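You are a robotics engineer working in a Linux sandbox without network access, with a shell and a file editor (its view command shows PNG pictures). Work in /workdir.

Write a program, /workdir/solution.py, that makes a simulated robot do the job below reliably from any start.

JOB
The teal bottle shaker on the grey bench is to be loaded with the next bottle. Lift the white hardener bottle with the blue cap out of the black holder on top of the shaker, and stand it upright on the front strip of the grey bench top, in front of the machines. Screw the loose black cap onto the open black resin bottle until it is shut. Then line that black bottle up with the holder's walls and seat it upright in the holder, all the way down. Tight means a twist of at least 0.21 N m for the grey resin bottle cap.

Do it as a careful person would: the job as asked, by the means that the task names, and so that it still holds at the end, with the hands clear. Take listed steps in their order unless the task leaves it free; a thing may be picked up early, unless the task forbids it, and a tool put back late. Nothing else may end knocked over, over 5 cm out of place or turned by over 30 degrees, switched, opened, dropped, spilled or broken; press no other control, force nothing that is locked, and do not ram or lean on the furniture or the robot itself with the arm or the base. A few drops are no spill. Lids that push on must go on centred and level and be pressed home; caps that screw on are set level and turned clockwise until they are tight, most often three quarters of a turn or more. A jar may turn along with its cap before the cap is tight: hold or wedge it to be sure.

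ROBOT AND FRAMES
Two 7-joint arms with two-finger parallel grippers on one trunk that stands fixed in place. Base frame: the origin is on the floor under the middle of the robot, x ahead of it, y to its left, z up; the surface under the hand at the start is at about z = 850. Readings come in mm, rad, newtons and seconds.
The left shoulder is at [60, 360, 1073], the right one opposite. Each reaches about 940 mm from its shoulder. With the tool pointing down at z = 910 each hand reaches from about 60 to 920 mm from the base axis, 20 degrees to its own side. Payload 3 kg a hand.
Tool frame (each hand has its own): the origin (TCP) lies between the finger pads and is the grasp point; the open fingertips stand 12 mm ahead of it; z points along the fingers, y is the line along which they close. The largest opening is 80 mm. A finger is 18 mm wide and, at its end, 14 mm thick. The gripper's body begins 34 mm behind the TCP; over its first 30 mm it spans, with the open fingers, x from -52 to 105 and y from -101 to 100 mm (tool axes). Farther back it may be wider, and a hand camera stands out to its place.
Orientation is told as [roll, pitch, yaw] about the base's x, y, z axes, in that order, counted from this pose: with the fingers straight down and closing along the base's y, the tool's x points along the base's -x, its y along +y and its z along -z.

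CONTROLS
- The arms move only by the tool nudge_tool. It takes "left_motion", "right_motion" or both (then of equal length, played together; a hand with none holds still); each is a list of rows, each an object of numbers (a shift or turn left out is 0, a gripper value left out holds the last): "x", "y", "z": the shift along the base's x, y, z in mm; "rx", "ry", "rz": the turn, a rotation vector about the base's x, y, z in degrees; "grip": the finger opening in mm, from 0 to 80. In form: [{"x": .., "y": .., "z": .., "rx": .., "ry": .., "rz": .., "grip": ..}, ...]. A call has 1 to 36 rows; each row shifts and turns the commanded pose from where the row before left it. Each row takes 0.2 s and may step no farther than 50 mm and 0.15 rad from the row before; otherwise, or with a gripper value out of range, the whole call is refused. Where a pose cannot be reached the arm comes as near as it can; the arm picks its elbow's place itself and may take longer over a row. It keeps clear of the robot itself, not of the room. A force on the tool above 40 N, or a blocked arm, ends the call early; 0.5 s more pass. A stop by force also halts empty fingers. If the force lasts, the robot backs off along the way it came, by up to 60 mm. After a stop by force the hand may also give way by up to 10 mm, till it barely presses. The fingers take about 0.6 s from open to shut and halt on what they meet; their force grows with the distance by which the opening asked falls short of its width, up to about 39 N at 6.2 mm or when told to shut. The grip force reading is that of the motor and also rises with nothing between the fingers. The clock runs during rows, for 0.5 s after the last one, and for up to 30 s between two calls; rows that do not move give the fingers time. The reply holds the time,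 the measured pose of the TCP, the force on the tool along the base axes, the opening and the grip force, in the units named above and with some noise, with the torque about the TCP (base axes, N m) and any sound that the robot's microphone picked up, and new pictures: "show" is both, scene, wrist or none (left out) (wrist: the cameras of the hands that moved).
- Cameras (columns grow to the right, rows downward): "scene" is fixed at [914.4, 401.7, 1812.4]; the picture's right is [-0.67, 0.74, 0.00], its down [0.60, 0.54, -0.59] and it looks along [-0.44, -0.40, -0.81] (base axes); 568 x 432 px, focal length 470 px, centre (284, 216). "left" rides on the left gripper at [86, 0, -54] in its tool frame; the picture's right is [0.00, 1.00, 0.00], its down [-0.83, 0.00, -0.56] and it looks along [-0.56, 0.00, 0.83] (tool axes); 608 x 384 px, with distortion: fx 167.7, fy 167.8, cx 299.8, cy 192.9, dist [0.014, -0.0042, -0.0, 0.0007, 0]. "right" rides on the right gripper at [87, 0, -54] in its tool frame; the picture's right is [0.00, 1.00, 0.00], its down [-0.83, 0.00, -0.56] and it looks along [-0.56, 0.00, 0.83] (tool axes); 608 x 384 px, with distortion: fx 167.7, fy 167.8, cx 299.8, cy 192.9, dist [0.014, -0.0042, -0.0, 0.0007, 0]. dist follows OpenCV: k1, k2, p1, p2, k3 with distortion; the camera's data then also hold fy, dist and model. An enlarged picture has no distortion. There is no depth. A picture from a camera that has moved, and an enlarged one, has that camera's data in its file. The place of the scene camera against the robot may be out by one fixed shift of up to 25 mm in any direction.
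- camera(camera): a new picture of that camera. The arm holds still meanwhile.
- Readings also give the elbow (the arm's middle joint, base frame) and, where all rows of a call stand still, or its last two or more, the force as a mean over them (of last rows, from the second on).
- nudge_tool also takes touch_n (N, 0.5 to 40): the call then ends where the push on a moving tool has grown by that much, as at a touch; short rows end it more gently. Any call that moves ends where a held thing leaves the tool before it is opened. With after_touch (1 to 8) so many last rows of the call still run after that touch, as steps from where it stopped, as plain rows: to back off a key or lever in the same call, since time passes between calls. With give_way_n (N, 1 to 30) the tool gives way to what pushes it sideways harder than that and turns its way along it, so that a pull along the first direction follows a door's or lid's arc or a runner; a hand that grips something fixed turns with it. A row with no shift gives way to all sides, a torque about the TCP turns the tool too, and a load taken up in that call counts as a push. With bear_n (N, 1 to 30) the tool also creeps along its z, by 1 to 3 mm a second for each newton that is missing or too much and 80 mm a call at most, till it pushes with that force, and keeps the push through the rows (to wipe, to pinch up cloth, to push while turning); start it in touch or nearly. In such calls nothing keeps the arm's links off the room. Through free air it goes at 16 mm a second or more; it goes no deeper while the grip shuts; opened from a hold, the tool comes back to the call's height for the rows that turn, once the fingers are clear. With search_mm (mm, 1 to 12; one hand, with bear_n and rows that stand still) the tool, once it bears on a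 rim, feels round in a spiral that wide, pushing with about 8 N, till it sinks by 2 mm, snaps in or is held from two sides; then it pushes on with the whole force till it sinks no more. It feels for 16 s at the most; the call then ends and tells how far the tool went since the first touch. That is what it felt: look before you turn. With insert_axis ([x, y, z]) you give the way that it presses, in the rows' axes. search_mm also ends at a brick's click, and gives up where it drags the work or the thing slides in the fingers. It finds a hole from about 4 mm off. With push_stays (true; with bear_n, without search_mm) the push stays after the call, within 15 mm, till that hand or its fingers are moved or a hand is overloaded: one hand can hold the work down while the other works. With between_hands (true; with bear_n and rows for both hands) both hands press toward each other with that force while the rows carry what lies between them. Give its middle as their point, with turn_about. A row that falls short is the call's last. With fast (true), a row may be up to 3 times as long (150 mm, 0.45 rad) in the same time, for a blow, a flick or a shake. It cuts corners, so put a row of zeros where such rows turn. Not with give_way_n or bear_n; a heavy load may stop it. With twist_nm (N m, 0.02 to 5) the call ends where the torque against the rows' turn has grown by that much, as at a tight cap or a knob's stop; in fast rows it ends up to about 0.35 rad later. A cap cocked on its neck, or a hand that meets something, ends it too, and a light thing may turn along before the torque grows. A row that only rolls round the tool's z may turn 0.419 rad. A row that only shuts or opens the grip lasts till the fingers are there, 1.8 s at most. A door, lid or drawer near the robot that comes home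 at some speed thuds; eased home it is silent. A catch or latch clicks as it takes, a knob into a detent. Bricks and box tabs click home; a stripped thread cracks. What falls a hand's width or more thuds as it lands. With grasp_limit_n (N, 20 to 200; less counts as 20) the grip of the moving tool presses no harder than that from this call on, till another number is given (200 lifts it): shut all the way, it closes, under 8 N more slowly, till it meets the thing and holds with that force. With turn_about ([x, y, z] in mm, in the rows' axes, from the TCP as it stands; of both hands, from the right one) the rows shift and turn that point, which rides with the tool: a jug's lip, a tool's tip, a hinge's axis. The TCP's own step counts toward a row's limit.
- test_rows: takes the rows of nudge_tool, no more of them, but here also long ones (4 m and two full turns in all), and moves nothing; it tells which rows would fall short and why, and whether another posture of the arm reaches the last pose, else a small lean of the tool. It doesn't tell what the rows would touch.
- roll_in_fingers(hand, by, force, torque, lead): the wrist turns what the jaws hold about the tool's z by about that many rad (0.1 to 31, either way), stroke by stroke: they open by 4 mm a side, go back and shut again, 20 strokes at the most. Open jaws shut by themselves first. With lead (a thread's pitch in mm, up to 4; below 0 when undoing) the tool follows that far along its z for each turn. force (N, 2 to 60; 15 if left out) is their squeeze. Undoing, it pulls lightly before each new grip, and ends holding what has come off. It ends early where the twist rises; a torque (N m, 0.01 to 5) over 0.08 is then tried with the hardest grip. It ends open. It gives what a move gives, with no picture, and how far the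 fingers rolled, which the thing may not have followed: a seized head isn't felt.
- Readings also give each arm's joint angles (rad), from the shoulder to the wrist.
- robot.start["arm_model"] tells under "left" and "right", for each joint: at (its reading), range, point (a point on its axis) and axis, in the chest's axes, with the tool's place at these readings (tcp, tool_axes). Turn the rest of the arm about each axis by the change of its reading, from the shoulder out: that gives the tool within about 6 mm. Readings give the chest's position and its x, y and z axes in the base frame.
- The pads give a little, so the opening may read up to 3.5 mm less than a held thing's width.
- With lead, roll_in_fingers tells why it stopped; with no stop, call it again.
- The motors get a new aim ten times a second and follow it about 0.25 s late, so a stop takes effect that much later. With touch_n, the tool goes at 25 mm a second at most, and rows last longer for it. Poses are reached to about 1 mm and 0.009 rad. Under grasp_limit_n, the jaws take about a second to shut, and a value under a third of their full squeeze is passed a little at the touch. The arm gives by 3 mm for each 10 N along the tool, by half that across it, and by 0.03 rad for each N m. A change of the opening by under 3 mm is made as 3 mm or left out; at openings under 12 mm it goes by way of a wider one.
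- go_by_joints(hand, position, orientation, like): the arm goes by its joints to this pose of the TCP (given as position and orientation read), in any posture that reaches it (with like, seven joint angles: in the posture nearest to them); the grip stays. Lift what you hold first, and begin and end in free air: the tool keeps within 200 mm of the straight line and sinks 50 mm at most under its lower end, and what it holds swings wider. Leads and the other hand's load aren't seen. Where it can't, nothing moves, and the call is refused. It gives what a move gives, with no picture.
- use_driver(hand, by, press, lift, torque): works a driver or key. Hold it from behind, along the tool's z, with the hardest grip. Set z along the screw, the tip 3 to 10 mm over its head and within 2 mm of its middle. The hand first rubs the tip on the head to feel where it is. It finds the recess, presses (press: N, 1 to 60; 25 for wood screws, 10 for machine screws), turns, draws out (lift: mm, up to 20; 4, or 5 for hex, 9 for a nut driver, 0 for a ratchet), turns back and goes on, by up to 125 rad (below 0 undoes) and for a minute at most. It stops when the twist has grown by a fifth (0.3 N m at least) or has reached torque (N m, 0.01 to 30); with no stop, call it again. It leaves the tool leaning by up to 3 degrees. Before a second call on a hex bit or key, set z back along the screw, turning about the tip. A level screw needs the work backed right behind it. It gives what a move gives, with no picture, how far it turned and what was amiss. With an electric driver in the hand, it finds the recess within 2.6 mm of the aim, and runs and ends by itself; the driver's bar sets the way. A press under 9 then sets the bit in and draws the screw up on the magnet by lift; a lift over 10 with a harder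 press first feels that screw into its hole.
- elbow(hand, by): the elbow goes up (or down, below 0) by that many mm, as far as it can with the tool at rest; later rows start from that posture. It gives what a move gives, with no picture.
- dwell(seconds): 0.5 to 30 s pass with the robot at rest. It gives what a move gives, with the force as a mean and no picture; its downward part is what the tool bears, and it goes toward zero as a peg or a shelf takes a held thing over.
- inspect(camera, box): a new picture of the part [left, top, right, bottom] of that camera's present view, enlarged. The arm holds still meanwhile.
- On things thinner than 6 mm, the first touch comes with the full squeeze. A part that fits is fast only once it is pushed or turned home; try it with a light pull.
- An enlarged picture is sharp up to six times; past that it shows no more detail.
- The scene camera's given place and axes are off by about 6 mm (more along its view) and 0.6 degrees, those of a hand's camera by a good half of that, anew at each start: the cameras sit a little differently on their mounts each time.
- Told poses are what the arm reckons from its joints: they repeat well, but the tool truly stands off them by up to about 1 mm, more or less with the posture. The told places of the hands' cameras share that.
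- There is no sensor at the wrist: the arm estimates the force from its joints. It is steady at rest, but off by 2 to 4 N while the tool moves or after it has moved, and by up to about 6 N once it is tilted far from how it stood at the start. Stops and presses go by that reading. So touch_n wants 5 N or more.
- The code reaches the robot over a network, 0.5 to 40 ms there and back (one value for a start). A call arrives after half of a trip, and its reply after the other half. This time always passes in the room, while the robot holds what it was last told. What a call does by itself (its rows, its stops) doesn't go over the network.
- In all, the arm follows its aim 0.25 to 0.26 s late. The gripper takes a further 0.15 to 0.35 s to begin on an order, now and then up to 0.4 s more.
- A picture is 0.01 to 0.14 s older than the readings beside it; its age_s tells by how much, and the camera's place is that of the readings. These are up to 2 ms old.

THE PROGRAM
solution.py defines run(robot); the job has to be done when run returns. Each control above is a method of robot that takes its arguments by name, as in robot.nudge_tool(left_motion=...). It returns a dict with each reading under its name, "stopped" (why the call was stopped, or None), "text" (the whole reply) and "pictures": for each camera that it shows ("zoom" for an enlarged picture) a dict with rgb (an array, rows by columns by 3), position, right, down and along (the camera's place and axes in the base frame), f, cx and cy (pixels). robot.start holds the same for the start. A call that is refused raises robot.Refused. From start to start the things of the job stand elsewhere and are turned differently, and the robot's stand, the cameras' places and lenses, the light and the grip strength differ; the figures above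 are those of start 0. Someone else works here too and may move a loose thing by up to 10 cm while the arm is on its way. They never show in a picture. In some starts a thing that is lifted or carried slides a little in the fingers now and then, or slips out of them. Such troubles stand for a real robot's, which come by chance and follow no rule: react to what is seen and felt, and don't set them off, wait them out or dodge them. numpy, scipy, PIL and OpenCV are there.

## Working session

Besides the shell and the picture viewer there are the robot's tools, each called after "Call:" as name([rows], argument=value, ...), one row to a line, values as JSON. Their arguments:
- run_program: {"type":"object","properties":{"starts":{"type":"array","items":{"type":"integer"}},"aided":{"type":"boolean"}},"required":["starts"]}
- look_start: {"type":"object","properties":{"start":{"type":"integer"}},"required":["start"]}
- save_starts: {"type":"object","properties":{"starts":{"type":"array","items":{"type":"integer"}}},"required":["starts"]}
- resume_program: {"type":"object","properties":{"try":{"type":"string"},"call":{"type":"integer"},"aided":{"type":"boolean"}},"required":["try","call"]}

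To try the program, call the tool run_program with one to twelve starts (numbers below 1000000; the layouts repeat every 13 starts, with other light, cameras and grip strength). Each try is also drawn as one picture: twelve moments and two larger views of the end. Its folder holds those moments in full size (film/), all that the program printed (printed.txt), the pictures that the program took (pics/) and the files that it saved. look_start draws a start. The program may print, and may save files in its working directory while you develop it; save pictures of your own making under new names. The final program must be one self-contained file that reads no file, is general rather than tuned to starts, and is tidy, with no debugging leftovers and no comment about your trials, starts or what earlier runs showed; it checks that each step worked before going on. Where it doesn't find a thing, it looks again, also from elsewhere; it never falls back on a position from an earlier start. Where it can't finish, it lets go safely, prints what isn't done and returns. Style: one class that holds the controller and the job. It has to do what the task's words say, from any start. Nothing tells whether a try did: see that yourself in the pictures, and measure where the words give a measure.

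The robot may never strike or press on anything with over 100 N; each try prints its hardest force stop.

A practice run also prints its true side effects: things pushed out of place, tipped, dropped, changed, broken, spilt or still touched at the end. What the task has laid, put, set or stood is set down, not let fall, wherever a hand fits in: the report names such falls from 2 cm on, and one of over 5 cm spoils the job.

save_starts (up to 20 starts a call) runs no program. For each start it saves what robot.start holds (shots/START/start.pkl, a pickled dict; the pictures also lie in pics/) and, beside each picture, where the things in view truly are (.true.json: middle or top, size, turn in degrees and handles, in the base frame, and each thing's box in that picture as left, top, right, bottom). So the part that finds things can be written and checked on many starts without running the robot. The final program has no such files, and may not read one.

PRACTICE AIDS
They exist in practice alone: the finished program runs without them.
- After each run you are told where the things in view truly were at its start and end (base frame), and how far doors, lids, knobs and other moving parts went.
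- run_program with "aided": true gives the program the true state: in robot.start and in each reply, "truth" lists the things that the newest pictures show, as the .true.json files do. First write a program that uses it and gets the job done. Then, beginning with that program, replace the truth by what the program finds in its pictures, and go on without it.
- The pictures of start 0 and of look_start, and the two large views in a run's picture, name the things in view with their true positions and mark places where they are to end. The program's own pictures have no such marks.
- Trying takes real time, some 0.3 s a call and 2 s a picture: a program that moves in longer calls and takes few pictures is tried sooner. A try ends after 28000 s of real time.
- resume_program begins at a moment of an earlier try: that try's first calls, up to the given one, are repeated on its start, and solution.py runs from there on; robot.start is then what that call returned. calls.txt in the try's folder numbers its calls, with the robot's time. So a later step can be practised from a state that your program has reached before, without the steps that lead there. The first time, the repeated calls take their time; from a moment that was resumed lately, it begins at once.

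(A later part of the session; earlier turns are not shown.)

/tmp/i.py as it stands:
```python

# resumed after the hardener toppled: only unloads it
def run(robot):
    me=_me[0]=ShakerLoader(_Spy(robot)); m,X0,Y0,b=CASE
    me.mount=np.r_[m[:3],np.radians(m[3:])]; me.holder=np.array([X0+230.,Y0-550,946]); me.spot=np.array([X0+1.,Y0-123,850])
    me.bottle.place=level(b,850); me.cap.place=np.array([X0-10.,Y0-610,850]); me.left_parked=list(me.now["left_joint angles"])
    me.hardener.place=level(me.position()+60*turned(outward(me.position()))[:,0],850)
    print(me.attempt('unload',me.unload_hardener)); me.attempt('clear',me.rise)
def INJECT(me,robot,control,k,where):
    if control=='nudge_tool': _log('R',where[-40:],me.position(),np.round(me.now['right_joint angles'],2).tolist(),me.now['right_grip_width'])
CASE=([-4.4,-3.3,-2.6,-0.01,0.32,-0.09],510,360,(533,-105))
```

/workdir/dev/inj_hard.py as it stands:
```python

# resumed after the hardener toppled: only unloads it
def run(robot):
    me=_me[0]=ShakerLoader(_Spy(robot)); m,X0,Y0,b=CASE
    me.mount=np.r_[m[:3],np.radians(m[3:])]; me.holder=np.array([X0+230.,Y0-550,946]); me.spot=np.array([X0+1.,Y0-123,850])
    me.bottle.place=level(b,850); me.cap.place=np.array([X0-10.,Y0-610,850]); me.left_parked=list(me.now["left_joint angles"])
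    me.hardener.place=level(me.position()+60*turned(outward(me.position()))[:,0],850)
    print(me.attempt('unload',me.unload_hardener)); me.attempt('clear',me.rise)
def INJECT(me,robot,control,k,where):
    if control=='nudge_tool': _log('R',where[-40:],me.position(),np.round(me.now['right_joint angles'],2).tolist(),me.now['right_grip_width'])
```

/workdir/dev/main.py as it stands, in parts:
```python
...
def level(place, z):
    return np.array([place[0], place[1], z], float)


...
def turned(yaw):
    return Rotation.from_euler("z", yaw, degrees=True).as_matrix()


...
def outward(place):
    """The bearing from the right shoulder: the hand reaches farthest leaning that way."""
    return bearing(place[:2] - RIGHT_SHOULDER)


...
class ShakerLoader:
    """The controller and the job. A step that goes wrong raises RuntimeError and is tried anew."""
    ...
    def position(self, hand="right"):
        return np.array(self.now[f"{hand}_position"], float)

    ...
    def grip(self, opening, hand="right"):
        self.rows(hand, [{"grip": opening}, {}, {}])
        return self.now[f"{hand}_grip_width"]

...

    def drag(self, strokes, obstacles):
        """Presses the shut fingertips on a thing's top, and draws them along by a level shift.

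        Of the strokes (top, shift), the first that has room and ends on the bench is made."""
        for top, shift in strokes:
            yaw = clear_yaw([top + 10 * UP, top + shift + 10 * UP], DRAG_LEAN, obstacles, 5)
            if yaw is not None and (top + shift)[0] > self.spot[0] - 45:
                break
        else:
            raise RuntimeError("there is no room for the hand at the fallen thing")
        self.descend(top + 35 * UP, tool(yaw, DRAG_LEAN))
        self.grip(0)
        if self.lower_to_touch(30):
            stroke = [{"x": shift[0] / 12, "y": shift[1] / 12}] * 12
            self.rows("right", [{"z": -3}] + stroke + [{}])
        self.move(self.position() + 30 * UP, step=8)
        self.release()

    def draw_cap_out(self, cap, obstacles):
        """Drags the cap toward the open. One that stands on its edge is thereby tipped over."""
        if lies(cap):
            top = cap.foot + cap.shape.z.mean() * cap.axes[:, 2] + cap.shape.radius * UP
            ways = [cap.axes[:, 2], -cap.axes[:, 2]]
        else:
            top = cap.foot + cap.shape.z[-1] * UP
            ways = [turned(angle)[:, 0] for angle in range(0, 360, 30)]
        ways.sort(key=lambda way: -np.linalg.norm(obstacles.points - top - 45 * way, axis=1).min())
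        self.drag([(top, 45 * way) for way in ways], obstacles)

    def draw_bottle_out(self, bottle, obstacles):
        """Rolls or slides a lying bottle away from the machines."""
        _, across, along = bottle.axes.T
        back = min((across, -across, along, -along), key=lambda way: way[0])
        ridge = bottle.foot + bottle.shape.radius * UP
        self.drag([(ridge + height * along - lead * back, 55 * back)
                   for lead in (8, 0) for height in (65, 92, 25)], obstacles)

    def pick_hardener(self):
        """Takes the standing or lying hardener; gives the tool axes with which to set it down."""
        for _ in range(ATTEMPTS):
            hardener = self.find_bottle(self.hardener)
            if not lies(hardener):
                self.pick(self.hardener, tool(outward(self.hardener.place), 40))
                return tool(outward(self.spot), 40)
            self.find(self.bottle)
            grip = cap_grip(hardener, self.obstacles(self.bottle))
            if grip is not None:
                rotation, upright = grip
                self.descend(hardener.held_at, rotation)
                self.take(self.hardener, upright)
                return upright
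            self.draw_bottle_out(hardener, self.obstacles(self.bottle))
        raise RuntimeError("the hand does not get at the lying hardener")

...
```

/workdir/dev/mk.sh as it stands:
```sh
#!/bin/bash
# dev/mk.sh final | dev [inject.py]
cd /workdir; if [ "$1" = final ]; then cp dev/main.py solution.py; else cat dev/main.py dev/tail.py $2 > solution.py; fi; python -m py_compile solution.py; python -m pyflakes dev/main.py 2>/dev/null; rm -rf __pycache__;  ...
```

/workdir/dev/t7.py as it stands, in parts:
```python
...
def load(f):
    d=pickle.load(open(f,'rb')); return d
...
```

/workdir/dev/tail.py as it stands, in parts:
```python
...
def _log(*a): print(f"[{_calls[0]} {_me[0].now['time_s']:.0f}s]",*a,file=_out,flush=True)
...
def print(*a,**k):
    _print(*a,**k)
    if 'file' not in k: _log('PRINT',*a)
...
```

Call:
resume_program(try="040_start527", call=60, aided=true)

```text
start 527: the program ran to its end; ended at 371 s after 159 calls; force stops 0; side effects: epoxy b tipped; epoxy b was dropped, not set down; epoxy b/cap was dropped, not set down; picture: runs/042_start527/film.png
truly, at the start (base frame, mm): hardener bottle middle [740.0, -190.0, 1020.0], turned 90.0 degrees; resin bench front edge top [510.0, 360.0, 850.0], turned -90.0 degrees; grey resin bottle middle [533.0, -105.0, 934.0], turned -131.0 degrees; hardener bottle cap middle [740.0, -190.0, 1087.0], turned 90.0 degrees; stirring stick middle [646.0, -460.0, 920.0], turned 90.0 degrees; ultrasonic cleaner lid middle [754.0, 130.0, 1005.0], turned to -0.0 degrees (shut 0.0, open 95.0); bottle shaker plug middle [690.0, -345.0, 882.0], turned 90.0 degrees; bottle shaker holder middle [740.0, -190.0, 960.0], slid to -0.0 (shut -8.0, open 8.0); stirrer pot middle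 [630.0, -460.0, 890.0], turned 90.0 degrees; bottle shaker mix button middle [645.0, -175.0, 898.0], slid to -0.0 (shut 0.0, open 3.0); curing chamber door middle [662.0, 466.0, 1044.0], turned to 0.0 degrees (shut 0.0, open 110.0); grey resin bottle cap middle [500.0, -250.0, 860.0], turned 90.0 degrees; ultrasonic cleaner power switch middle [674.0, 200.0, 902.0], turned to -7.0 degrees (shut -7.0, open 7.0); vacuum pot power switch middle [725.0, -495.0, 905.0], turned to -7.0 degrees (shut -7.0, open 7.0); bottle shaker power switch middle [645.0, -135.0, 902.0], turned to -7.0 degrees (shut -7.0, open 7.0); ultrasonic cleaner clean button middle [674.0, 155.0, 898.0], slid to -0.0 (shut 0.0, open 3.0)
truly, at the end (base frame, mm): hardener bottle middle [470.0, 221.0, 881.0], turned -110.0 degrees; resin bench front edge top [510.0, 360.0, 850.0], turned -90.0 degrees; grey resin bottle middle [533.0, -105.0, 934.0], turned -131.0 degrees; bottle shaker holder well top [740.0, -190.0, 946.0], turned -90.0 degrees; ultrasonic cleaner lid middle [754.0, 130.0, 1005.0], turned to -0.0 degrees (shut 0.0, open 95.0); hardener bottle cap middle [534.0, 198.0, 881.0], turned -110.0 degrees; ultrasonic cleaner power switch middle [674.0, 200.0, 902.0], turned to -7.0 degrees (shut -7.0, open 7.0); ultrasonic cleaner clean button middle [674.0, 155.0, 898.0], slid to -0.0 (shut 0.0, open 3.0); curing chamber door middle [662.0, 466.0, 1044.0], turned to 0.0 degrees (shut 0.0, open 110.0); sooty hot end middle [511.0, 127.0, 873.0], turned -104.0 degrees; sooty hot end middle [520.0, 80.0, 873.0], turned -90.0 degrees; washed resin castle middle [510.0, 410.0, 882.0], turned -90.0 degrees; curing chamber cure button middle [655.0, 462.0, 896.0], slid to -0.0 (shut 0.0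, open 3.0); washed resin rabbit middle [514.0, 510.0, 882.0], turned -90.0 degrees; curing chamber min dial middle [650.0, 515.0, 896.0], turned to 0.0 degrees (shut 0.0, open 120.0)
truly, parts that move: ultrasonic cleaner lid turns from 0 (shut) to 95 (open) degrees: -0 at the start, -0 to -0 on the way, -0 at the end; bottle shaker holder slides from -8 (shut) to 8 (open) mm: -0 at the start, -0 to -0 on the way, -0 at the end; bottle shaker mix button slides from 0 (shut) to 3 (open) mm: -0 at the start, -0 to -0 on the way, -0 at the end; curing chamber door turns from 0 (shut) to 110 (open) degrees: 0 at the start, 0 to 0 on the way, 0 at the end; ultrasonic cleaner power switch turns from -7 (shut) to 7 (open) degrees: -7 at the start, -7 to -7 on the way, -7 at the end; vacuum pot power switch turns from -7 (shut) to 7 (open) degrees: -7 at the start, -7 to -7 on the way, -7 at the end; bottle shaker power switch turns from -7 (shut) to 7 (open) degrees: -7 at the start, -7 to -7 on the way, -7 at the end; ultrasonic cleaner clean button slides from 0 (shut) to 3 (open) mm: -0 at the start, -0 to -0 on the way, -0 at the end
Could not unload: the right hand was stopped: stopped in row 31 (right hand): the force on the tool changed by as much as was asked; the commanded pose now lies on the row's line, as far along as the tool got
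Could not unload: the right hand was stopped: stopped in row 31 (right hand): the force on the tool changed by as much as was asked; the commanded pose now lies on the row's line, as far along as the tool got
Could not unload: the right hand was stopped: stopped in row 31 (right hand): the force on the tool changed by as much as was asked; the commanded pose now lies on the row's line, as far along as the tool got
Could not unload: the right hand was stopped: stopped in row 31 (right hand): the force on the tool changed by as much as was asked; the commanded pose now lies on the row's line, as far along as the tool got
Could not unload: the right hand was stopped: stopped in row 31 (right hand): the force on the tool changed by as much as was asked; the commanded pose now lies on the row's line, as far along as the tool got
Could not unload: the right hand did not get to [530. 199. 882.]
Could not unload: the right hand did not get to [530. 199. 882.]
Could not unload: the right hand did not get to [530. 199. 882.]
False
```

```bash
cd /workdir; r=$(ls runs | tail -1); grep -v 'in_hand' runs/$r/log.txt | sed -E "s/unload_hardener>//; s/pick_hardener>//; s/d0 \[[^]]*\] //" | cut -c1-170 | head -90
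```

```text
[1 67s] R ck_hardener>find_bottle>look_from>travel [ 446.6  162.9 1230.3] [0.48, 0.08, 0.47, 1.69, -0.04, 1.04, 0.03] 80.2
[3 68s] fit1 find_bottle>find>locate hardener [497.1 203.  882. ] tilt 90.0 sup 0.69 err [ 59.6 -21.6 -92. ] ttilt 90
[5 68s] R ener>find>look_from>travel [ 446.6  163.  1230.3] [0.49, 0.08, 0.47, 1.68, -0.04, 1.05, 0.03] 80.2
[7 72s] fit2 find>locate resin bottle [ 533.2 -104.7  850.4] tilt 0.2 sup 0.92 err [-0.2 -0.   0.4] ttilt 0
[8 72s] R ener>draw_bottle_out>drag>descend>travel [ 479.4 -133.8 1230.2] [0.28, -0.48, 0.18, 2.24, 0.11, 1.02, -0.08] 80.2
[9 76s] R ck_hardener>draw_bottle_out>drag>descend [ 567.   177.1 1185. ] [0.47, 0.35, 0.48, 1.5, -0.52, 0.92, 0.77] 80.2
[10 86s] R >draw_bottle_out>drag>grip [564.2 177.7 950.3] [0.57, 0.56, 0.29, 1.74, -0.82, 0.5, 1.1] 80.2
[11 88s] R ener>draw_bottle_out>drag>lower_to_touch [564.2 177.6 949.5] [0.57, 0.57, 0.29, 1.74, -0.83, 0.5, 1.1] 0.0
[11 91s] NOW hardener bottle [568. 182. 881.] was [566. 177. 882.] tilt 91
[11 91s] nudge_tool draw_bottle_out>drag>lower_to_touch [565.4 177.8 927.2] w 0.0 ['stopped in row 12 (right hand): the force on the tool changed by as much as was asked;
[12 91s] R dener>draw_bottle_out>drag [565.4 177.8 927.2] [0.59, 0.6, 0.26, 1.74, -0.86, 0.47, 1.13] 0.0
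[12 95s] NOW hardener bottle [518. 201. 881.] was [568. 182. 881.] tilt 91
[13 95s] R dener>draw_bottle_out>drag [513.7 196.4 927. ] [0.67, 0.55, 0.25, 1.8, -0.9, 0.48, 1.24] 0.0
[14 96s] R dener>draw_bottle_out>drag [513.  196.4 953.8] [0.65, 0.51, 0.28, 1.81, -0.84, 0.52, 1.19] 0.0
[15 97s] R rdener>draw_bottle_out>drag>release>grip [513.2 196.5 956.7] [0.65, 0.5, 0.28, 1.81, -0.84, 0.52, 1.19] 0.0
[16 99s] R rdener>find_bottle>look_from>travel>rise [513.4 196.7 957.8] [0.65, 0.5, 0.28, 1.81, -0.83, 0.53, 1.18] 80.2
[17 102s] R ck_hardener>find_bottle>look_from>travel [ 512.8  196.3 1184.7] [0.58, 0.28, 0.41, 1.58, -0.51, 0.92, 0.84] 80.2
[19 104s] fit3 find_bottle>find>locate hardener [449.4 228.2 881.8] tilt 89.9 sup 0.86 err [ 59.2 -22.1 -90. ] ttilt 91
[21 104s] R ener>find>look_from>travel [ 540.8   77.4 1229.2] [0.33, 0.07, 0.43, 1.69, -0.04, 1.03, 0.02] 80.2
[23 107s] fit4 find>locate resin bottle [ 533.3 -104.8  850.5] tilt 0.3 sup 0.91 err [-0.3 -0.2  0.5] ttilt 0
[24 107s] R ener>draw_bottle_out>drag>descend>travel [ 479.9 -133.  1230.4] [0.2, -0.48, 0.24, 2.24, 0.16, 1.02, -0.12] 80.2
[25 111s] R ck_hardener>draw_bottle_out>drag>descend [ 517.9  202.1 1185.2] [0.47, 0.3, 0.43, 1.57, 0.18, 0.86, -0.62] 80.2
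[26 121s] R >draw_bottle_out>drag>grip [518.  201.8 949.9] [0.47, 0.55, 0.44, 1.84, 0.19, 0.35, -0.77] 80.2
[27 123s] R ener>draw_bottle_out>drag>lower_to_touch [518.  201.8 949.8] [0.47, 0.55, 0.44, 1.84, 0.19, 0.35, -0.77] 0.0
[27 126s] nudge_tool draw_bottle_out>drag>lower_to_touch [518.  202.1 927.1] w 0.0 ['stopped in row 12 (right hand): the force on the tool changed by as much as was asked
[28 126s] R dener>draw_bottle_out>drag [518.  202.1 927.1] [0.48, 0.59, 0.44, 1.84, 0.18, 0.31, -0.77] 0.0
[28 129s] NOW hardener bottle [471. 221. 881.] was [518. 201. 881.] tilt 90
[29 129s] R dener>draw_bottle_out>drag [467.5 221.8 926.9] [0.56, 0.55, 0.42, 1.92, 0.18, 0.24, -0.68] 0.0
[30 131s] R dener>draw_bottle_out>drag [465.6 221.6 953.6] [0.55, 0.5, 0.43, 1.92, 0.18, 0.3, -0.67] 0.0
[31 132s] R rdener>draw_bottle_out>drag>release>grip [468.2 222.5 957.3] [0.55, 0.5, 0.43, 1.92, 0.18, 0.31, -0.67] 0.0
[32 133s] R rdener>find_bottle>look_from>travel>rise [468.3 222.3 957.1] [0.55, 0.49, 0.43, 1.92, 0.18, 0.29, -0.67] 79.8
[33 136s] R ck_hardener>find_bottle>look_from>travel [ 467.9  221.9 1185.1] [0.51, 0.23, 0.46, 1.67, 0.18, 0.78, -0.56] 79.8
[35 138s] fit5 find_bottle>find>locate hardener [400.5 244.6 882. ] tilt 90.0 sup 0.96 err [ 59.7 -21.9 -91. ] ttilt 90
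[37 138s] R ener>find>look_from>travel [ 510.   108.8 1229.9] [0.49, 0.07, 0.33, 1.68, -0.03, 1.04, 0.02] 79.8
[39 142s] fit6 find>locate resin bottle [ 533.2 -104.7  850.6] tilt 0.2 sup 0.91 err [-0.4  0.   0.6] ttilt 0
[40 142s] R ad_hardener>descend>travel [ 479.6 -133.1 1230.8] [0.34, -0.47, 0.13, 2.24, 0.08, 1.02, -0.06] 79.8
[41 145s] R descend [ 530.3  199.2 1183.9] [0.53, 0.46, 0.37, 1.25, 0.13, 1.23, 1.13] 79.8
[41 158s] nudge_tool descend [532.  199.7 900.5] w 79.8 ['stopped in row 31 (right hand): the force on the tool changed by as much as was asked; the commanded pose now ']
[41 158s] PRINT Could not unload: the right hand was stopped: stopped in row 31 (right hand): the force on the tool changed by as much as was asked; the commanded pose no
[42 158s] R clear_hands>rise [532.  199.7 900.5] [0.55, 0.69, 0.33, 1.62, 0.13, 0.65, 1.0] 79.8
[43 161s] R ck_hardener>find_bottle>look_from>travel [ 530.1  198.7 1183.8] [0.55, 0.46, 0.35, 1.25, 0.14, 1.23, 1.13] 79.8
[45 164s] fit7 find_bottle>find>locate hardener [404.5 243.2 882.1] tilt 90.1 sup 0.54 err [ 63.7 -23.4 -91. ] ttilt 90
[46 164s] fit8 find_bottle>find>locate hardener [690.9  33.2 882.2] tilt 90.1 sup 0.28 err [224.1 -50.9 -91. ] ttilt 90
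[47 164s] fit9 find_bottle>find>locate hardener [689.2 264.7 882. ] tilt 90.0 sup 0.20 err [220.6 -93.3 -91. ] ttilt 90
[48 164s] R rdener>find_bottle>find>look_from>travel [ 479.   138.9 1230.5] [0.46, 0.08, 0.43, 1.67, -0.04, 1.05, 0.02] 79.8
[50 166s] fit10 find_bottle>find>locate hardener [404.2 242.2 882.2] tilt 90.1 sup 0.53 err [ 63.7 -23.4 -91. ] ttilt 90
[51 166s] fit11 find_bottle>find>locate hardener [694.3  33.7 882.2] tilt 90.1 sup 0.28 err [224.3 -50.3 -91. ] ttilt 90
[52 166s] fit12 find_bottle>find>locate hardener [689.8 263.9 882. ] tilt 90.0 sup 0.20 err [220.3 -94.1 -91. ] ttilt 90
[53 166s] R rdener>find_bottle>find>look_from>travel [ 477.9  137.4 1230. ] [0.46, 0.07, 0.43, 1.69, -0.04, 1.03, 0.03] 79.8
[55 169s] fit13 find_bottle>find>locate hardener [396.9 247.3 881.9] tilt 90.0 sup 0.45 err [ 55.8 -20.3 -91. ] ttilt 90
[56 169s] fit14 find_bottle>find>locate hardener [692.3 263.7 882. ] tilt 90.0 sup 0.21 err [223.9 -94.3 -91. ] ttilt 90
[57 169s] fit15 find_bottle>find>locate hardener [682.4 320.3 882. ] tilt 90.0 sup 0.21 err [211.  -37.7 -91. ] ttilt 90
[58 169s] R rdener>find_bottle>find>look_from>travel [ 509.9  108.2 1230.1] [0.34, 0.18, 0.44, 1.53, 0.23, 1.26, -1.03] 79.8
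[60 175s] fit16 find_bottle>find>locate hardener [400.6 246.1 882. ] tilt 90.0 sup 0.70 err [ 59.5 -21.4 -91. ] ttilt 90
[62 175s] fit17 find>locate resin bottle [ 534.  -105.7  848.6] tilt 0.2 sup 0.74 err [ 1.  -1.1 -1.4] ttilt 0
[63 175s] R ad_hardener>descend>travel [ 436.   172.4 1229.4] [0.79, 0.39, 0.38, 1.18, -0.48, 1.69, 1.81] 79.8
[64 178s] R descend [ 530.7  198.3 1185.9] [0.44, 0.48, 0.5, 1.25, 0.05, 1.23, 1.18] 79.8
[64 191s] nudge_tool descend [531.1 199.7 900.5] w 79.8 ['stopped in row 31 (right hand): the force on the tool changed by as much as was asked; the commanded pose now ']
[64 191s] PRINT Could not unload: the right hand was stopped: stopped in row 31 (right hand): the force on the tool changed by as much as was asked; the commanded pose no
[65 191s] R clear_hands>rise [531.1 199.7 900.5] [0.45, 0.72, 0.45, 1.63, -0.0, 0.64, 1.09] 79.8
[66 194s] R ck_hardener>find_bottle>look_from>travel [ 530.3  198.8 1184.1] [0.45, 0.48, 0.49, 1.25, 0.06, 1.23, 1.17] 79.8
[68 197s] fit18 find_bottle>find>locate hardener [400.2 244.3 882.1] tilt 90.0 sup 0.72 err [ 59.5 -21.9 -91. ] ttilt 90
[70 197s] R ener>find>look_from>travel [ 477.3  137.9 1231.4] [0.31, 0.08, 0.59, 1.68, -0.06, 1.04, 0.04] 79.8
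[72 200s] fit19 find>locate resin bottle [ 533.4 -104.6  850.6] tilt 0.2 sup 0.91 err [-0.   0.2  0.6] ttilt 0
[73 200s] R ad_hardener>descend>travel [ 480.9 -134.1 1229.9] [0.12, -0.49, 0.31, 2.24, 0.2, 1.03, -0.15] 79.8
[74 204s] R descend [ 529.9  199.1 1184.3] [0.39, 0.5, 0.58, 1.25, 0.01, 1.23, 1.19] 79.8
[74 217s] nudge_tool descend [529.7 200.1 899.9] w 79.8 ['stopped in row 31 (right hand): the force on the tool changed by as much as was asked; the commanded pose now ']
[74 217s] PRINT Could not unload: the right hand was stopped: stopped in row 31 (right hand): the force on the tool changed by as much as was asked; the commanded pose no
[75 217s] R clear_hands>rise [529.7 200.1 899.9] [0.41, 0.73, 0.5, 1.63, -0.06, 0.65, 1.12] 79.8
[76 220s] R ck_hardener>find_bottle>look_from>travel [ 529.6  199.1 1185.2] [0.4, 0.49, 0.56, 1.26, 0.03, 1.23, 1.18] 79.8
[78 223s] fit20 find_bottle>find>locate hardener [400.7 244.7 882. ] tilt 90.0 sup 0.72 err [ 59.9 -22.  -91. ] ttilt 90
[80 223s] R ener>find>look_from>travel [ 478.1  137.1 1230.9] [0.25, 0.09, 0.65, 1.68, -0.07, 1.05, 0.04] 79.8
[82 226s] fit21 find>locate resin bottle [ 533.2 -104.7  850.7] tilt 0.2 sup 0.92 err [-0.4 -0.1  0.7] ttilt 0
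[83 226s] R ad_hardener>descend>travel [ 479.7 -133.4 1229. ] [0.06, -0.51, 0.36, 2.25, 0.24, 1.03, -0.18] 79.8
[84 230s] R descend [ 530.4  198.6 1186.3] [0.35, 0.52, 0.64, 1.24, -0.03, 1.25, 1.2] 79.8
[84 243s] nudge_tool descend [530.8 199.3 899. ] w 79.8 ['stopped in row 31 (right hand): the force on the tool changed by as much as was asked; the commanded pose now ']
[84 243s] PRINT Could not unload: the right hand was stopped: stopped in row 31 (right hand): the force on the tool changed by as much as was asked; the commanded pose no
[85 243s] R clear_hands>rise [530.8 199.3 899. ] [0.36, 0.75, 0.56, 1.63, -0.13, 0.64, 1.16] 79.8
[86 246s] R ck_hardener>find_bottle>look_from>travel [ 530.1  199.3 1184. ] [0.35, 0.5, 0.63, 1.26, -0.02, 1.22, 1.2] 79.8
[88 249s] fit22 find_bottle>find>locate hardener [404.8 244.5 882.1] tilt 90.1 sup 0.54 err [ 63.7 -23.  -91. ] ttilt 90
[89 249s] fit23 find_bottle>find>locate hardener [693.8  33.8 882.2] tilt 90.1 sup 0.28 err [224.3 -50.2 -91. ] ttilt 90
[90 249s] fit24 find_bottle>find>locate hardener [689.2 263.8 882. ] tilt 90.0 sup 0.19 err [220.6 -94.2 -91. ] ttilt 90
[91 249s] R rdener>find_bottle>find>look_from>travel [ 478.5  137.1 1230. ] [0.11, 0.09, 0.8, 1.69, -0.09, 1.03, 0.05] 79.8
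[93 251s] fit25 find_bottle>find>locate hardener [401.  245.7 882. ] tilt 90.0 sup 0.74 err [ 59.8 -21.8 -91. ] ttilt 90
[95 251s] R ener>find>look_from>travel [ 478.7  137.2 1230. ] [0.11, 0.1, 0.8, 1.68, -0.09, 1.05, 0.05] 79.8
[97 255s] fit26 find>locate resin bottle [ 533.3 -104.9  850.5] tilt 0.2 sup 0.93 err [-0.2 -0.3  0.5] ttilt 0
[98 255s] R ad_hardener>descend>travel [ 479.6 -133.1 1230.3] [-0.04, -0.52, 0.43, 2.24, 0.29, 1.05, -0.22] 79.8
[99 259s] R descend [ 529.9  198.8 1184.8] [0.27, 0.55, 0.77, 1.24, -0.12, 1.24, 1.25] 79.8
[99 271s] nudge_tool descend [530.3 199.2 898.8] w 79.8 ['stopped in row 31 (right hand): the force on the tool changed by as much as was asked; the commanded pose now ']
[99 271s] PRINT Could not unload: the right hand was stopped: stopped in row 31 (right hand): the force on the tool changed by as much as was asked; the commanded pose no
```

```bash
cd /workdir; grep -v 'in_hand\| fit' runs/042_start527/log.txt | sed -E "s/unload_hardener>//; s/pick_hardener>//; s/d0 \[[^]]*\] //" | cut -c1-150 | sed -n 76,92p
python - <<'E'
s=open('dev/main.py').read()
def rep(a,b,n=1):
    global s
    assert s.count(a)==n,(s.count(a),a)
    s=s.replace(a,b)
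rep('''    def drag(self, strokes, obstacles):''','''    def drag(self, seen, strokes, obstacles):''')
rep('''        Of the strokes (top, shift), the first that has room and ends on the bench is made."""
''','''        Of the strokes (top, shift), the first that has room and keeps it on the bench is made."""
        middle = seen.foot + seen.shape.z[-1] / 2 * seen.axes[:, 2]
''')
rep("(top + shift)[0] > self.spot[0] - 45","(middle + shift)[0] > self.spot[0] - 45")
rep("self.drag([(top, 45 * way) for way in ways], obstacles)","self.drag(cap, [(top, 45 * way) for way in ways], obstacles)")
rep('''        self.drag([(ridge + height * along - lead * back, 55 * back)
                   for lead in (8, 0) for height in (65, 92, 25)], obstacles)
''','''        tops = [ridge + height * along - lead * back for lead in (8, 0) for height in (65, 92, 25)]
        self.drag(bottle, [(top, 55 * back) for top in tops], obstacles)
''')
rep('''                rotation, upright = grip
''','''                rotation, upright = grip
                self.grip(54)       # narrow fingers pass by what stands near
''')
open('dev/main.py','w').write(s)
E
(cat dev/inj_hard.py; echo "CASE=([-4.4,-3.3,-2.6,-0.01,0.32,-0.09],510,360,(533,-105))") > /tmp/i.py; dev/mk.sh dev /tmp/i.py
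```

```text
[123 308s] R clear_hands>rise [ 529.5  198.5 1174.3] [-1.63, -0.66, 2.05, 1.26, 0.93, 1.41, 0.79] 79.8
[124 309s] R ck_hardener>find_bottle>look_from>travel [ 531.1  198.6 1185. ] [-1.67, -0.68, 2.06, 1.19, 0.92, 1.48, 0.82] 79.8
[129 312s] R rdener>find_bottle>find>look_from>travel [ 478.9  136.7 1230.4] [-1.04, -0.26, 1.77, 1.68, 0.32, 1.08, -0.2] 79.8
[133 313s] R ener>find>look_from>travel [ 478.1  137.4 1229.4] [-1.03, -0.26, 1.77, 1.68, 0.32, 1.07, -0.19] 79.8
[136 317s] R ad_hardener>descend>travel [ 480.5 -133.4 1230.5] [-0.38, -0.64, 0.68, 2.22, 0.51, 1.13, -0.39] 79.8
[137 321s] R descend [ 529.   200.6 1185.5] [-1.67, -0.66, 2.09, 1.2, 0.9, 1.45, 0.83] 79.8
[138 334s] R descend [530.3 199.9 885.3] [-1.68, -0.9, 2.31, 1.55, 1.15, 0.99, 0.52] 79.8
[139 335s] R descend [530.3 199.7 885.2] [-1.68, -0.9, 2.31, 1.55, 1.15, 0.98, 0.52] 79.4
[139 336s] PRINT Could not unload: the right hand did not get to [530. 199. 882.]
[140 336s] R clear_hands>rise [530.5 198.9 885.4] [-1.68, -0.9, 2.31, 1.55, 1.15, 0.98, 0.52] 79.4
[141 339s] R clear_hands>rise [ 527.9  198.7 1175.6] [-1.65, -0.63, 2.1, 1.27, 0.89, 1.39, 0.8] 79.8
[142 340s] R ck_hardener>find_bottle>look_from>travel [ 530.9  199.  1184.4] [-1.69, -0.66, 2.11, 1.18, 0.88, 1.46, 0.84] 79.8
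[147 342s] R rdener>find_bottle>find>look_from>travel [ 478.8  137.5 1230.4] [-1.12, -0.2, 1.89, 1.68, 0.25, 1.06, -0.15] 79.8
[151 344s] R ener>find>look_from>travel [ 477.3  137.5 1230.1] [-1.11, -0.19, 1.88, 1.68, 0.23, 1.06, -0.14] 79.8
[154 348s] R ad_hardener>descend>travel [ 481.  -133.  1229.7] [-1.56, 0.75, 2.34, 2.2, -0.68, 1.21, 0.5] 79.8
[155 352s] R descend [ 529.7  199.4 1184.2] [-1.68, -0.65, 2.1, 1.2, 0.89, 1.45, 0.83] 79.8
[156 365s] R descend [530.4 198.8 885.8] [-1.68, -0.9, 2.31, 1.56, 1.16, 0.98, 0.51] 79.8
1171 solution.py
```

Call:
resume_program(try="040_start527", call=60, aided=true)

```text
start 527: the program ran to its end; ended at 191 s after 57 calls; force stops 0; side effects: epoxy b/cap was dropped, not set down; picture: runs/043_start527/film.png
truly, at the start (base frame, mm): hardener bottle middle [740.0, -190.0, 1020.0], turned 90.0 degrees; resin bench front edge top [510.0, 360.0, 850.0], turned -90.0 degrees; grey resin bottle middle [533.0, -105.0, 934.0], turned -131.0 degrees; hardener bottle cap middle [740.0, -190.0, 1087.0], turned 90.0 degrees; stirring stick middle [646.0, -460.0, 920.0], turned 90.0 degrees; ultrasonic cleaner lid middle [754.0, 130.0, 1005.0], turned to -0.0 degrees (shut 0.0, open 95.0); bottle shaker plug middle [690.0, -345.0, 882.0], turned 90.0 degrees; bottle shaker holder middle [740.0, -190.0, 960.0], slid to -0.0 (shut -8.0, open 8.0); stirrer pot middle [630.0, -460.0, 890.0], turned 90.0 degrees; bottle shaker mix button middle [645.0, -175.0, 898.0], slid to -0.0 (shut 0.0, open 3.0); curing chamber door middle [662.0, 466.0, 1044.0], turned to 0.0 degrees (shut 0.0, open 110.0); grey resin bottle cap middle [500.0, -250.0, 860.0], turned 90.0 degrees; ultrasonic cleaner power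 switch middle [674.0, 200.0, 902.0], turned to -7.0 degrees (shut -7.0, open 7.0); vacuum pot power switch middle [725.0, -495.0, 905.0], turned to -7.0 degrees (shut -7.0, open 7.0); bottle shaker power switch middle [645.0, -135.0, 902.0], turned to -7.0 degrees (shut -7.0, open 7.0); ultrasonic cleaner clean button middle [674.0, 155.0, 898.0], slid to -0.0 (shut 0.0, open 3.0)
truly, at the end (base frame, mm): hardener bottle middle [512.0, 238.0, 924.0], turned -143.0 degrees; resin bench front edge top [510.0, 360.0, 850.0], turned -90.0 degrees; grey resin bottle middle [533.0, -105.0, 934.0], turned -131.0 degrees; bottle shaker holder well top [740.0, -190.0, 946.0], turned -90.0 degrees; hardener bottle cap middle [512.0, 238.0, 991.0], turned -143.0 degrees; curing chamber door middle [662.0, 466.0, 1044.0], turned to 0.0 degrees (shut 0.0, open 110.0); sooty hot end middle [515.0, 137.0, 873.0], turned -104.0 degrees; ultrasonic cleaner power switch middle [674.0, 200.0, 902.0], turned to -7.0 degrees (shut -7.0, open 7.0); ultrasonic cleaner lid middle [754.0, 130.0, 1005.0], turned to -0.0 degrees (shut 0.0, open 95.0); sooty hot end middle [520.0, 80.0, 873.0], turned -90.0 degrees; ultrasonic cleaner clean button middle [674.0, 155.0, 898.0], slid to -0.0 (shut 0.0, open 3.0); washed resin castle middle [510.0, 410.0, 882.0], turned -90.0 degrees; curing chamber cure button middle [655.0, 462.0, 896.0], slid to -0.0 (shut 0.0, open 3.0); washed resin rabbit middle [514.0, 510.0, 882.0], turned -90.0 degrees; curing chamber min dial middle [650.0, 515.0, 896.0], turned to 0.0 degrees (shut 0.0, open 120.0)
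truly, parts that move: ultrasonic cleaner lid turns from 0 (shut) to 95 (open) degrees: -0 at the start, -0 to -0 on the way, -0 at the end; bottle shaker holder slides from -8 (shut) to 8 (open) mm: -0 at the start, -0 to -0 on the way, -0 at the end; bottle shaker mix button slides from 0 (shut) to 3 (open) mm: -0 at the start, -0 to -0 on the way, -0 at the end; curing chamber door turns from 0 (shut) to 110 (open) degrees: 0 at the start, 0 to 0 on the way, 0 at the end; ultrasonic cleaner power switch turns from -7 (shut) to 7 (open) degrees: -7 at the start, -7 to -7 on the way, -7 at the end; vacuum pot power switch turns from -7 (shut) to 7 (open) degrees: -7 at the start, -7 to -7 on the way, -7 at the end; bottle shaker power switch turns from -7 (shut) to 7 (open) degrees: -7 at the start, -7 to -7 on the way, -7 at the end; ultrasonic cleaner clean button slides from 0 (shut) to 3 (open) mm: -0 at the start, -0 to -0 on the way, -0 at the end
True
```

```bash
cd /workdir; r=$(ls runs | tail -1); grep -v 'in_hand' runs/$r/log.txt | sed -E "s/unload_hardener>//; s/pick_hardener>//; s/d0 \[[^]]*\] //" | cut -c1-150 | tail -n +36 | head -40; grep in_hand runs/$r/log.txt | cut -c1-200 | head -5;  grep -c in_hand runs/$r/log.txt
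```

```text
[40 142s] R ad_hardener>descend>travel [ 478.7 -133.3 1229.8] [0.34, -0.48, 0.13, 2.25, 0.08, 1.02, -0.06] 54.0
[41 146s] R descend [ 529.9  198.7 1184.6] [0.53, 0.46, 0.37, 1.25, 0.12, 1.24, 1.13] 54.0
[42 159s] R take>grip [529.8 198.4 882.1] [0.55, 0.72, 0.33, 1.64, 0.13, 0.62, 1.0] 54.0
[43 161s] R take [529.5 198.5 883.1] [0.54, 0.71, 0.34, 1.64, 0.14, 0.61, 0.98] 38.0
[44 162s] R travel>rise [529.6 198.6 901.6] [0.54, 0.68, 0.34, 1.64, 0.14, 0.64, 1.0] 38.0
[45 165s] R travel [ 529.6  198.6 1184.7] [0.55, 0.46, 0.35, 1.25, 0.14, 1.24, 1.13] 38.0
[45 171s] SLID hardener bottle [  1.2   0.9 -63.5   0. ] was [-59.6  21.4  -1.6  90. ] tcp [ 591.8   15.1 1184.5]
[46 171s] R carry_low [ 591.8   15.1 1184.5] [2.06, 1.37, -1.66, 2.04, 2.09, 0.23, -0.75] 38.0
[47 173s] R carry_low [ 590.4  197.  1069.8] [1.93, 1.56, -1.47, 1.72, 1.16, 0.07, 0.43] 38.0
[48 175s] R load_hardener>put_down>lower_onto>travel [ 510.3  236.5 1070.6] [2.12, 1.57, -1.51, 1.84, 0.84, 0.16, 0.76] 38.0
[51 176s] R load_hardener>put_down>lower_onto>travel [ 511.4  237.4 1070.3] [2.12, 1.57, -1.51, 1.83, 0.84, 0.16, 0.76] 38.0
[52 178s] R dener>put_down>lower_onto>lower_to_touch [ 511.5  237.4 1069.9] [2.12, 1.57, -1.51, 1.83, 0.84, 0.16, 0.76] 38.0
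[52 185s] nudge_tool put_down>lower_onto>lower_to_touch [511.  237.4 987. ] w 38.0 ['stopped in row 32 (right hand): the force on the tool changed by 
[53 185s] R ad_hardener>put_down>let_go>release>grip [511.  237.4 987. ] [2.11, 1.64, -1.42, 1.84, 0.67, 0.09, 1.03] 38.0
[54 187s] R put_down>let_go [511.  237.4 987. ] [2.11, 1.64, -1.42, 1.84, 0.66, 0.09, 1.03] 80.2
[56 188s] fit37 confirm>stands>locate hardener [511.9 237.4 850.6] tilt 0.1 sup 0.69 err [ 0.2 -0.5  0.6] ttilt 0
[56 188s] PRINT True
[57 188s] R clear_hands>rise [467.7 229.4 994.7] [2.24, 1.61, -1.42, 1.96, 0.62, 0.1, 1.07] 80.2
[50 176s] fit7 unload_hardener>put_down>lower_onto>in_hand hardener [512.  237.2 934.2] d0 [ 0.6 -0.2  0.9] tilt 0.3 sup 0.50 err [ 0.8 -0.7  1.2] ttilt 0
[50 176s] fit8 unload_hardener>put_down>lower_onto>in_hand hardener [521.3 238.7 917.6] d0 [ 9.9  1.3 -9.7] tilt 3.0 sup 0.38 err [  2.2  -0.5 -15.5] ttilt 0
[50 176s] fit9 unload_hardener>put_down>lower_onto>in_hand hardener [519.4 238.6 916.9] d0 [ 8.   1.2 -4.4] tilt 2.4 sup 0.38 err [  1.8  -0.5 -16.2] ttilt 0
[50 176s] fit10 unload_hardener>put_down>lower_onto>in_hand hardener [517.2 238.2 916.3] d0 [5.8 0.8 1. ] tilt 1.6 sup 0.38 err [  1.5  -0.6 -16.7] ttilt 0
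[50 176s] fit11 unload_hardener>put_down>lower_onto>in_hand hardener [513.7 238.  914.5] d0 [2.3 0.6 5.2] tilt 0.7 sup 0.36 err [  0.3  -1.  -18.5] ttilt 0
30
```

```bash
cd /workdir
cat > dev/inj_hard.py <<'E'

# resumed after the hardener toppled
def _survey(me):
    m,X0,Y0,b=CASE
    me.mount=np.r_[m[:3],np.radians(m[3:])]; me.holder=np.array([X0+230.,Y0-550,946]); me.spot=np.array([X0+1.,Y0-123,850])
    me.bottle.place=level(b,850); me.cap.place=np.array([X0-10.,Y0-610,850]); me.left_parked=list(me.now["left_joint angles"])
    me.hardener.place=level(me.position()+60*turned(outward(me.position()))[:,0],850)
ShakerLoader.survey=_survey
def INJECT(me,robot,control,k,where):
    if control=='nudge_tool' and 'right_motion' in k: _log('R',where[-30:],me.position(),np.round(me.now['right_joint angles'],2).tolist(),np.array(me.now['right_elbow']),me.now['right_grip_width'])
E
(cat dev/inj_hard.py; echo "CASE=([-4.4,-3.3,-2.6,-0.01,0.32,-0.09],510,360,(533,-105))") > /tmp/i.py; dev/mk.sh dev /tmp/i.py; python - <<'E'
import pickle
d=pickle.load(open('/workdir/shots/0/start.pkl','rb')); print([j['range'] for j in d['arm_model']['right']['joints']] if 'joints' in d['arm_model']['right'] else d['arm_model']['right'])
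E
```

```text
1171 solution.py
{'at': [0.01065, -0.3625, 0.07976, 2.03331, 0.02932, 1.46992, 0.08343], 'range': [[-2.86234, 2.86234], [-1.72788, 1.72788], [-2.86234, 2.86234], [0.10472, 3.03687], [-2.86234, 2.86234], [-0.57596, 3.12414], [-3.64774, 2.07694]], 'point': [[60.0, -360.0, 0.0], [60.0, -360.0, 0.0], [-52.0, -361.2, 295.5], [24.8, -353.8, 324.6], [413.6, -319.3, 367.9], [413.6, -319.3, 367.9], [501.3, -312.0, 260.9]], 'axis': [[0.0, 0.0, 1.0], [-0.0107, 0.9999, 0.0], [-0.3545, -0.0038, 0.935], [-0.0852, 0.996, -0.0282], [0.9915, 0.0819, -0.1009], [-0.0822, 0.9966, 0.001], [-0.0004, 0.001, -1.0]], 'slides': [False, False, False, False, False, False, False], 'tcp': [501.3, -311.9, 160.9], 'tool_axes': [[-1.0, 0.001, 0.0004], [0.001, 1.0, 0.001], [-0.0004, 0.001, -1.0]]}
```

Call:
resume_program(try="043_start527", call=100, aided=true)

```text
start 527: the program ran to its end; ended at 367 s after 114 calls; force stops 0; side effects: epoxy b/cap was dropped, not set down; picture: runs/044_start527/film.png
truly, at the start (base frame, mm): hardener bottle middle [740.0, -190.0, 1020.0], turned 90.0 degrees; resin bench front edge top [510.0, 360.0, 850.0], turned -90.0 degrees; grey resin bottle middle [533.0, -105.0, 934.0], turned -131.0 degrees; hardener bottle cap middle [740.0, -190.0, 1087.0], turned 90.0 degrees; stirring stick middle [646.0, -460.0, 920.0], turned 90.0 degrees; ultrasonic cleaner lid middle [754.0, 130.0, 1005.0], turned to -0.0 degrees (shut 0.0, open 95.0); bottle shaker plug middle [690.0, -345.0, 882.0], turned 90.0 degrees; bottle shaker holder middle [740.0, -190.0, 960.0], slid to -0.0 (shut -8.0, open 8.0); stirrer pot middle [630.0, -460.0, 890.0], turned 90.0 degrees; bottle shaker mix button middle [645.0, -175.0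, 898.0], slid to -0.0 (shut 0.0, open 3.0); curing chamber door middle [662.0, 466.0, 1044.0], turned to 0.0 degrees (shut 0.0, open 110.0); grey resin bottle cap middle [500.0, -250.0, 860.0], turned 90.0 degrees; ultrasonic cleaner power switch middle [674.0, 200.0, 902.0], turned to -7.0 degrees (shut -7.0, open 7.0); vacuum pot power switch middle [725.0, -495.0, 905.0], turned to -7.0 degrees (shut -7.0, open 7.0); bottle shaker power switch middle [645.0, -135.0, 902.0], turned to -7.0 degrees (shut -7.0, open 7.0); ultrasonic cleaner clean button middle [674.0, 155.0, 898.0], slid to -0.0 (shut 0.0, open 3.0)
truly, at the end (base frame, mm): hardener bottle middle [511.0, 239.0, 924.0], turned -143.0 degrees; resin bench front edge top [510.0, 360.0, 850.0], turned -90.0 degrees; grey resin bottle middle [740.0, -189.0, 1030.0], turned -180.0 degrees; bottle shaker holder well top [740.0, -190.0, 946.0], turned -90.0 degrees; hardener bottle cap middle [511.0, 239.0, 991.0], turned -143.0 degrees; sooty hot end middle [515.0, 137.0, 873.0], turned -104.0 degrees; ultrasonic cleaner lid middle [754.0, 130.0, 1005.0], turned to -0.0 degrees (shut 0.0, open 95.0); sooty hot end middle [520.0, 80.0, 873.0], turned -90.0 degrees; ultrasonic cleaner power switch middle [674.0, 200.0, 902.0], turned to -7.0 degrees (shut -7.0, open 7.0); ultrasonic cleaner clean button middle [674.0, 155.0, 898.0], slid to -0.0 (shut 0.0, open 3.0); curing chamber door middle [662.0, 466.0, 1044.0], turned to 0.0 degrees (shut 0.0, open 110.0); washed resin rabbit middle [514.0, 510.0, 882.0], turned -90.0 degrees; washed resin castle middle [510.0, 410.0, 882.0], turned -90.0 degrees
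truly, parts that move: ultrasonic cleaner lid turns from 0 (shut) to 95 (open) degrees: -0 at the start, -0 to -0 on the way, -0 at the end; bottle shaker holder slides from -8 (shut) to 8 (open) mm: -0 at the start, -0 to -0 on the way, 0 at the end; bottle shaker mix button slides from 0 (shut) to 3 (open) mm: -0 at the start, -0 to -0 on the way, -0 at the end; curing chamber door turns from 0 (shut) to 110 (open) degrees: 0 at the start, 0 to 0 on the way, 0 at the end; ultrasonic cleaner power switch turns from -7 (shut) to 7 (open) degrees: -7 at the start, -7 to -7 on the way, -7 at the end; vacuum pot power switch turns from -7 (shut) to 7 (open) degrees: -7 at the start, -7 to -7 on the way, -7 at the end; bottle shaker power switch turns from -7 (shut) to 7 (open) degrees: -7 at the start, -7 to -7 on the way, -7 at the end; ultrasonic cleaner clean button slides from 0 (shut) to 3 (open) mm: -0 at the start, -0 to -0 on the way, -0 at the end
The shaker is loaded.
```

```bash
cd /workdir; r=$(ls runs | tail -1); grep '\] R ' runs/$r/log.txt | cut -c1-150 | awk 'NR%4==0' | head -40
```

```text
[10 156s] R ad_hardener>pick_hardener>grip [ 480.2 -132.1 1230.3] [0.26, -0.48, 0.19, 2.24, 0.12, 1.02, -0.09] [ -14.  -364.  1391.1] 79.8
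[14 176s] R ad_hardener>pick_hardener>take [529.  197.2 882. ] [0.5, 0.72, 0.39, 1.65, 0.07, 0.6, 1.03] [ 278.  -204.1 1259.9] 38.0
[18 188s] R unload_hardener>carry_low [ 591.8  197.4 1070.2] [1.92, 1.36, -1.42, 1.84, 0.34, -0.07, 1.06] [  30.1  -39.1 1127. ] 38.0
[24 200s] R r>put_down>let_go>release>grip [510.7 238.  986.7] [2.1, 1.58, -1.41, 1.87, 0.42, 0.06, 1.22] [ -30.8  -46.9 1056.9] 38.0
[32 211s] R shut_bottle>pick_cap>travel [ 469.6 -302.5 1228.8] [2.25, 0.76, -2.53, 2.24, 0.76, 1.53, -1.48] [  -9.1 -199.1 1347.8] 80.2
[40 227s] R shut_bottle>pick_cap>pick [ 500.4 -250.3  910.4] [1.82, 0.4, -1.53, 2.51, 0.62, 0.72, -1.6] [ 108.  -217.8 1363.2] 80.2
[44 235s] R take_from_side>stand_by>travel [ 499.8 -249.6 1055.7] [2.21, 0.58, -2.07, 2.37, 0.56, 1.14, -1.58] [  34.1 -204.  1358.9] 38.8
[65 262s] R shut_bottle>set_cap_on_neck [ 532.5 -105.4 1053.8] [2.05, 0.33, -1.65, 2.12, 0.37, 1.08, -1.35] [  88.1 -235.9 1373.9] 38.8
[69 268s] R shut_bottle>screw_cap>grip [ 532.6 -104.3 1019.1] [1.95, 0.33, -1.51, 2.16, 0.39, 1.0, -1.35] [  96.9 -229.9 1370.1] 79.8
[74 301s] R clear_hands>rise [ 532.2 -106.2 1016.4] [1.58, 0.05, -1.1, 2.19, 0.06, 0.93, -0.48] [ 133.  -304.9 1387. ] 80.2
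[85 322s] R d_bottle>look_from>travel>rise [ 691.1 -201.8 1156.3] [2.22, -0.24, -1.89, 1.85, -0.31, 0.88, 0.2] [ 183.  -391.1 1373.9] 80.2
[93 329s] R ottle>pick>descend>travel>rise [ 465.2 -133.4 1074.6] [2.44, 0.78, -2.06, 2.42, 0.79, 1.1, -0.42] [ -41.9 -177.1 1323.9] 80.2
[99 342s] R seat_bottle>pick>take>grip [ 530.8 -109.2 1008.2] [2.27, 0.36, -1.82, 2.44, 1.35, 0.62, -1.55] [  61.9 -238.1 1376.1] 80.2
[105 349s] R tle>put_down>lower_onto>travel [ 561.  -190.3 1187.1] [2.25, 0.85, -2.13, 2.32, 1.03, 0.88, -0.6] [ -16.1 -154.1 1314.9] 38.8
[111 361s] R clear_hands>rise [ 716.  -196.6 1140.9] [1.56, 0.59, -1.5, 1.92, 0.98, 0.7, -0.6] [ 144.3 -180.8 1333. ] 79.8
```

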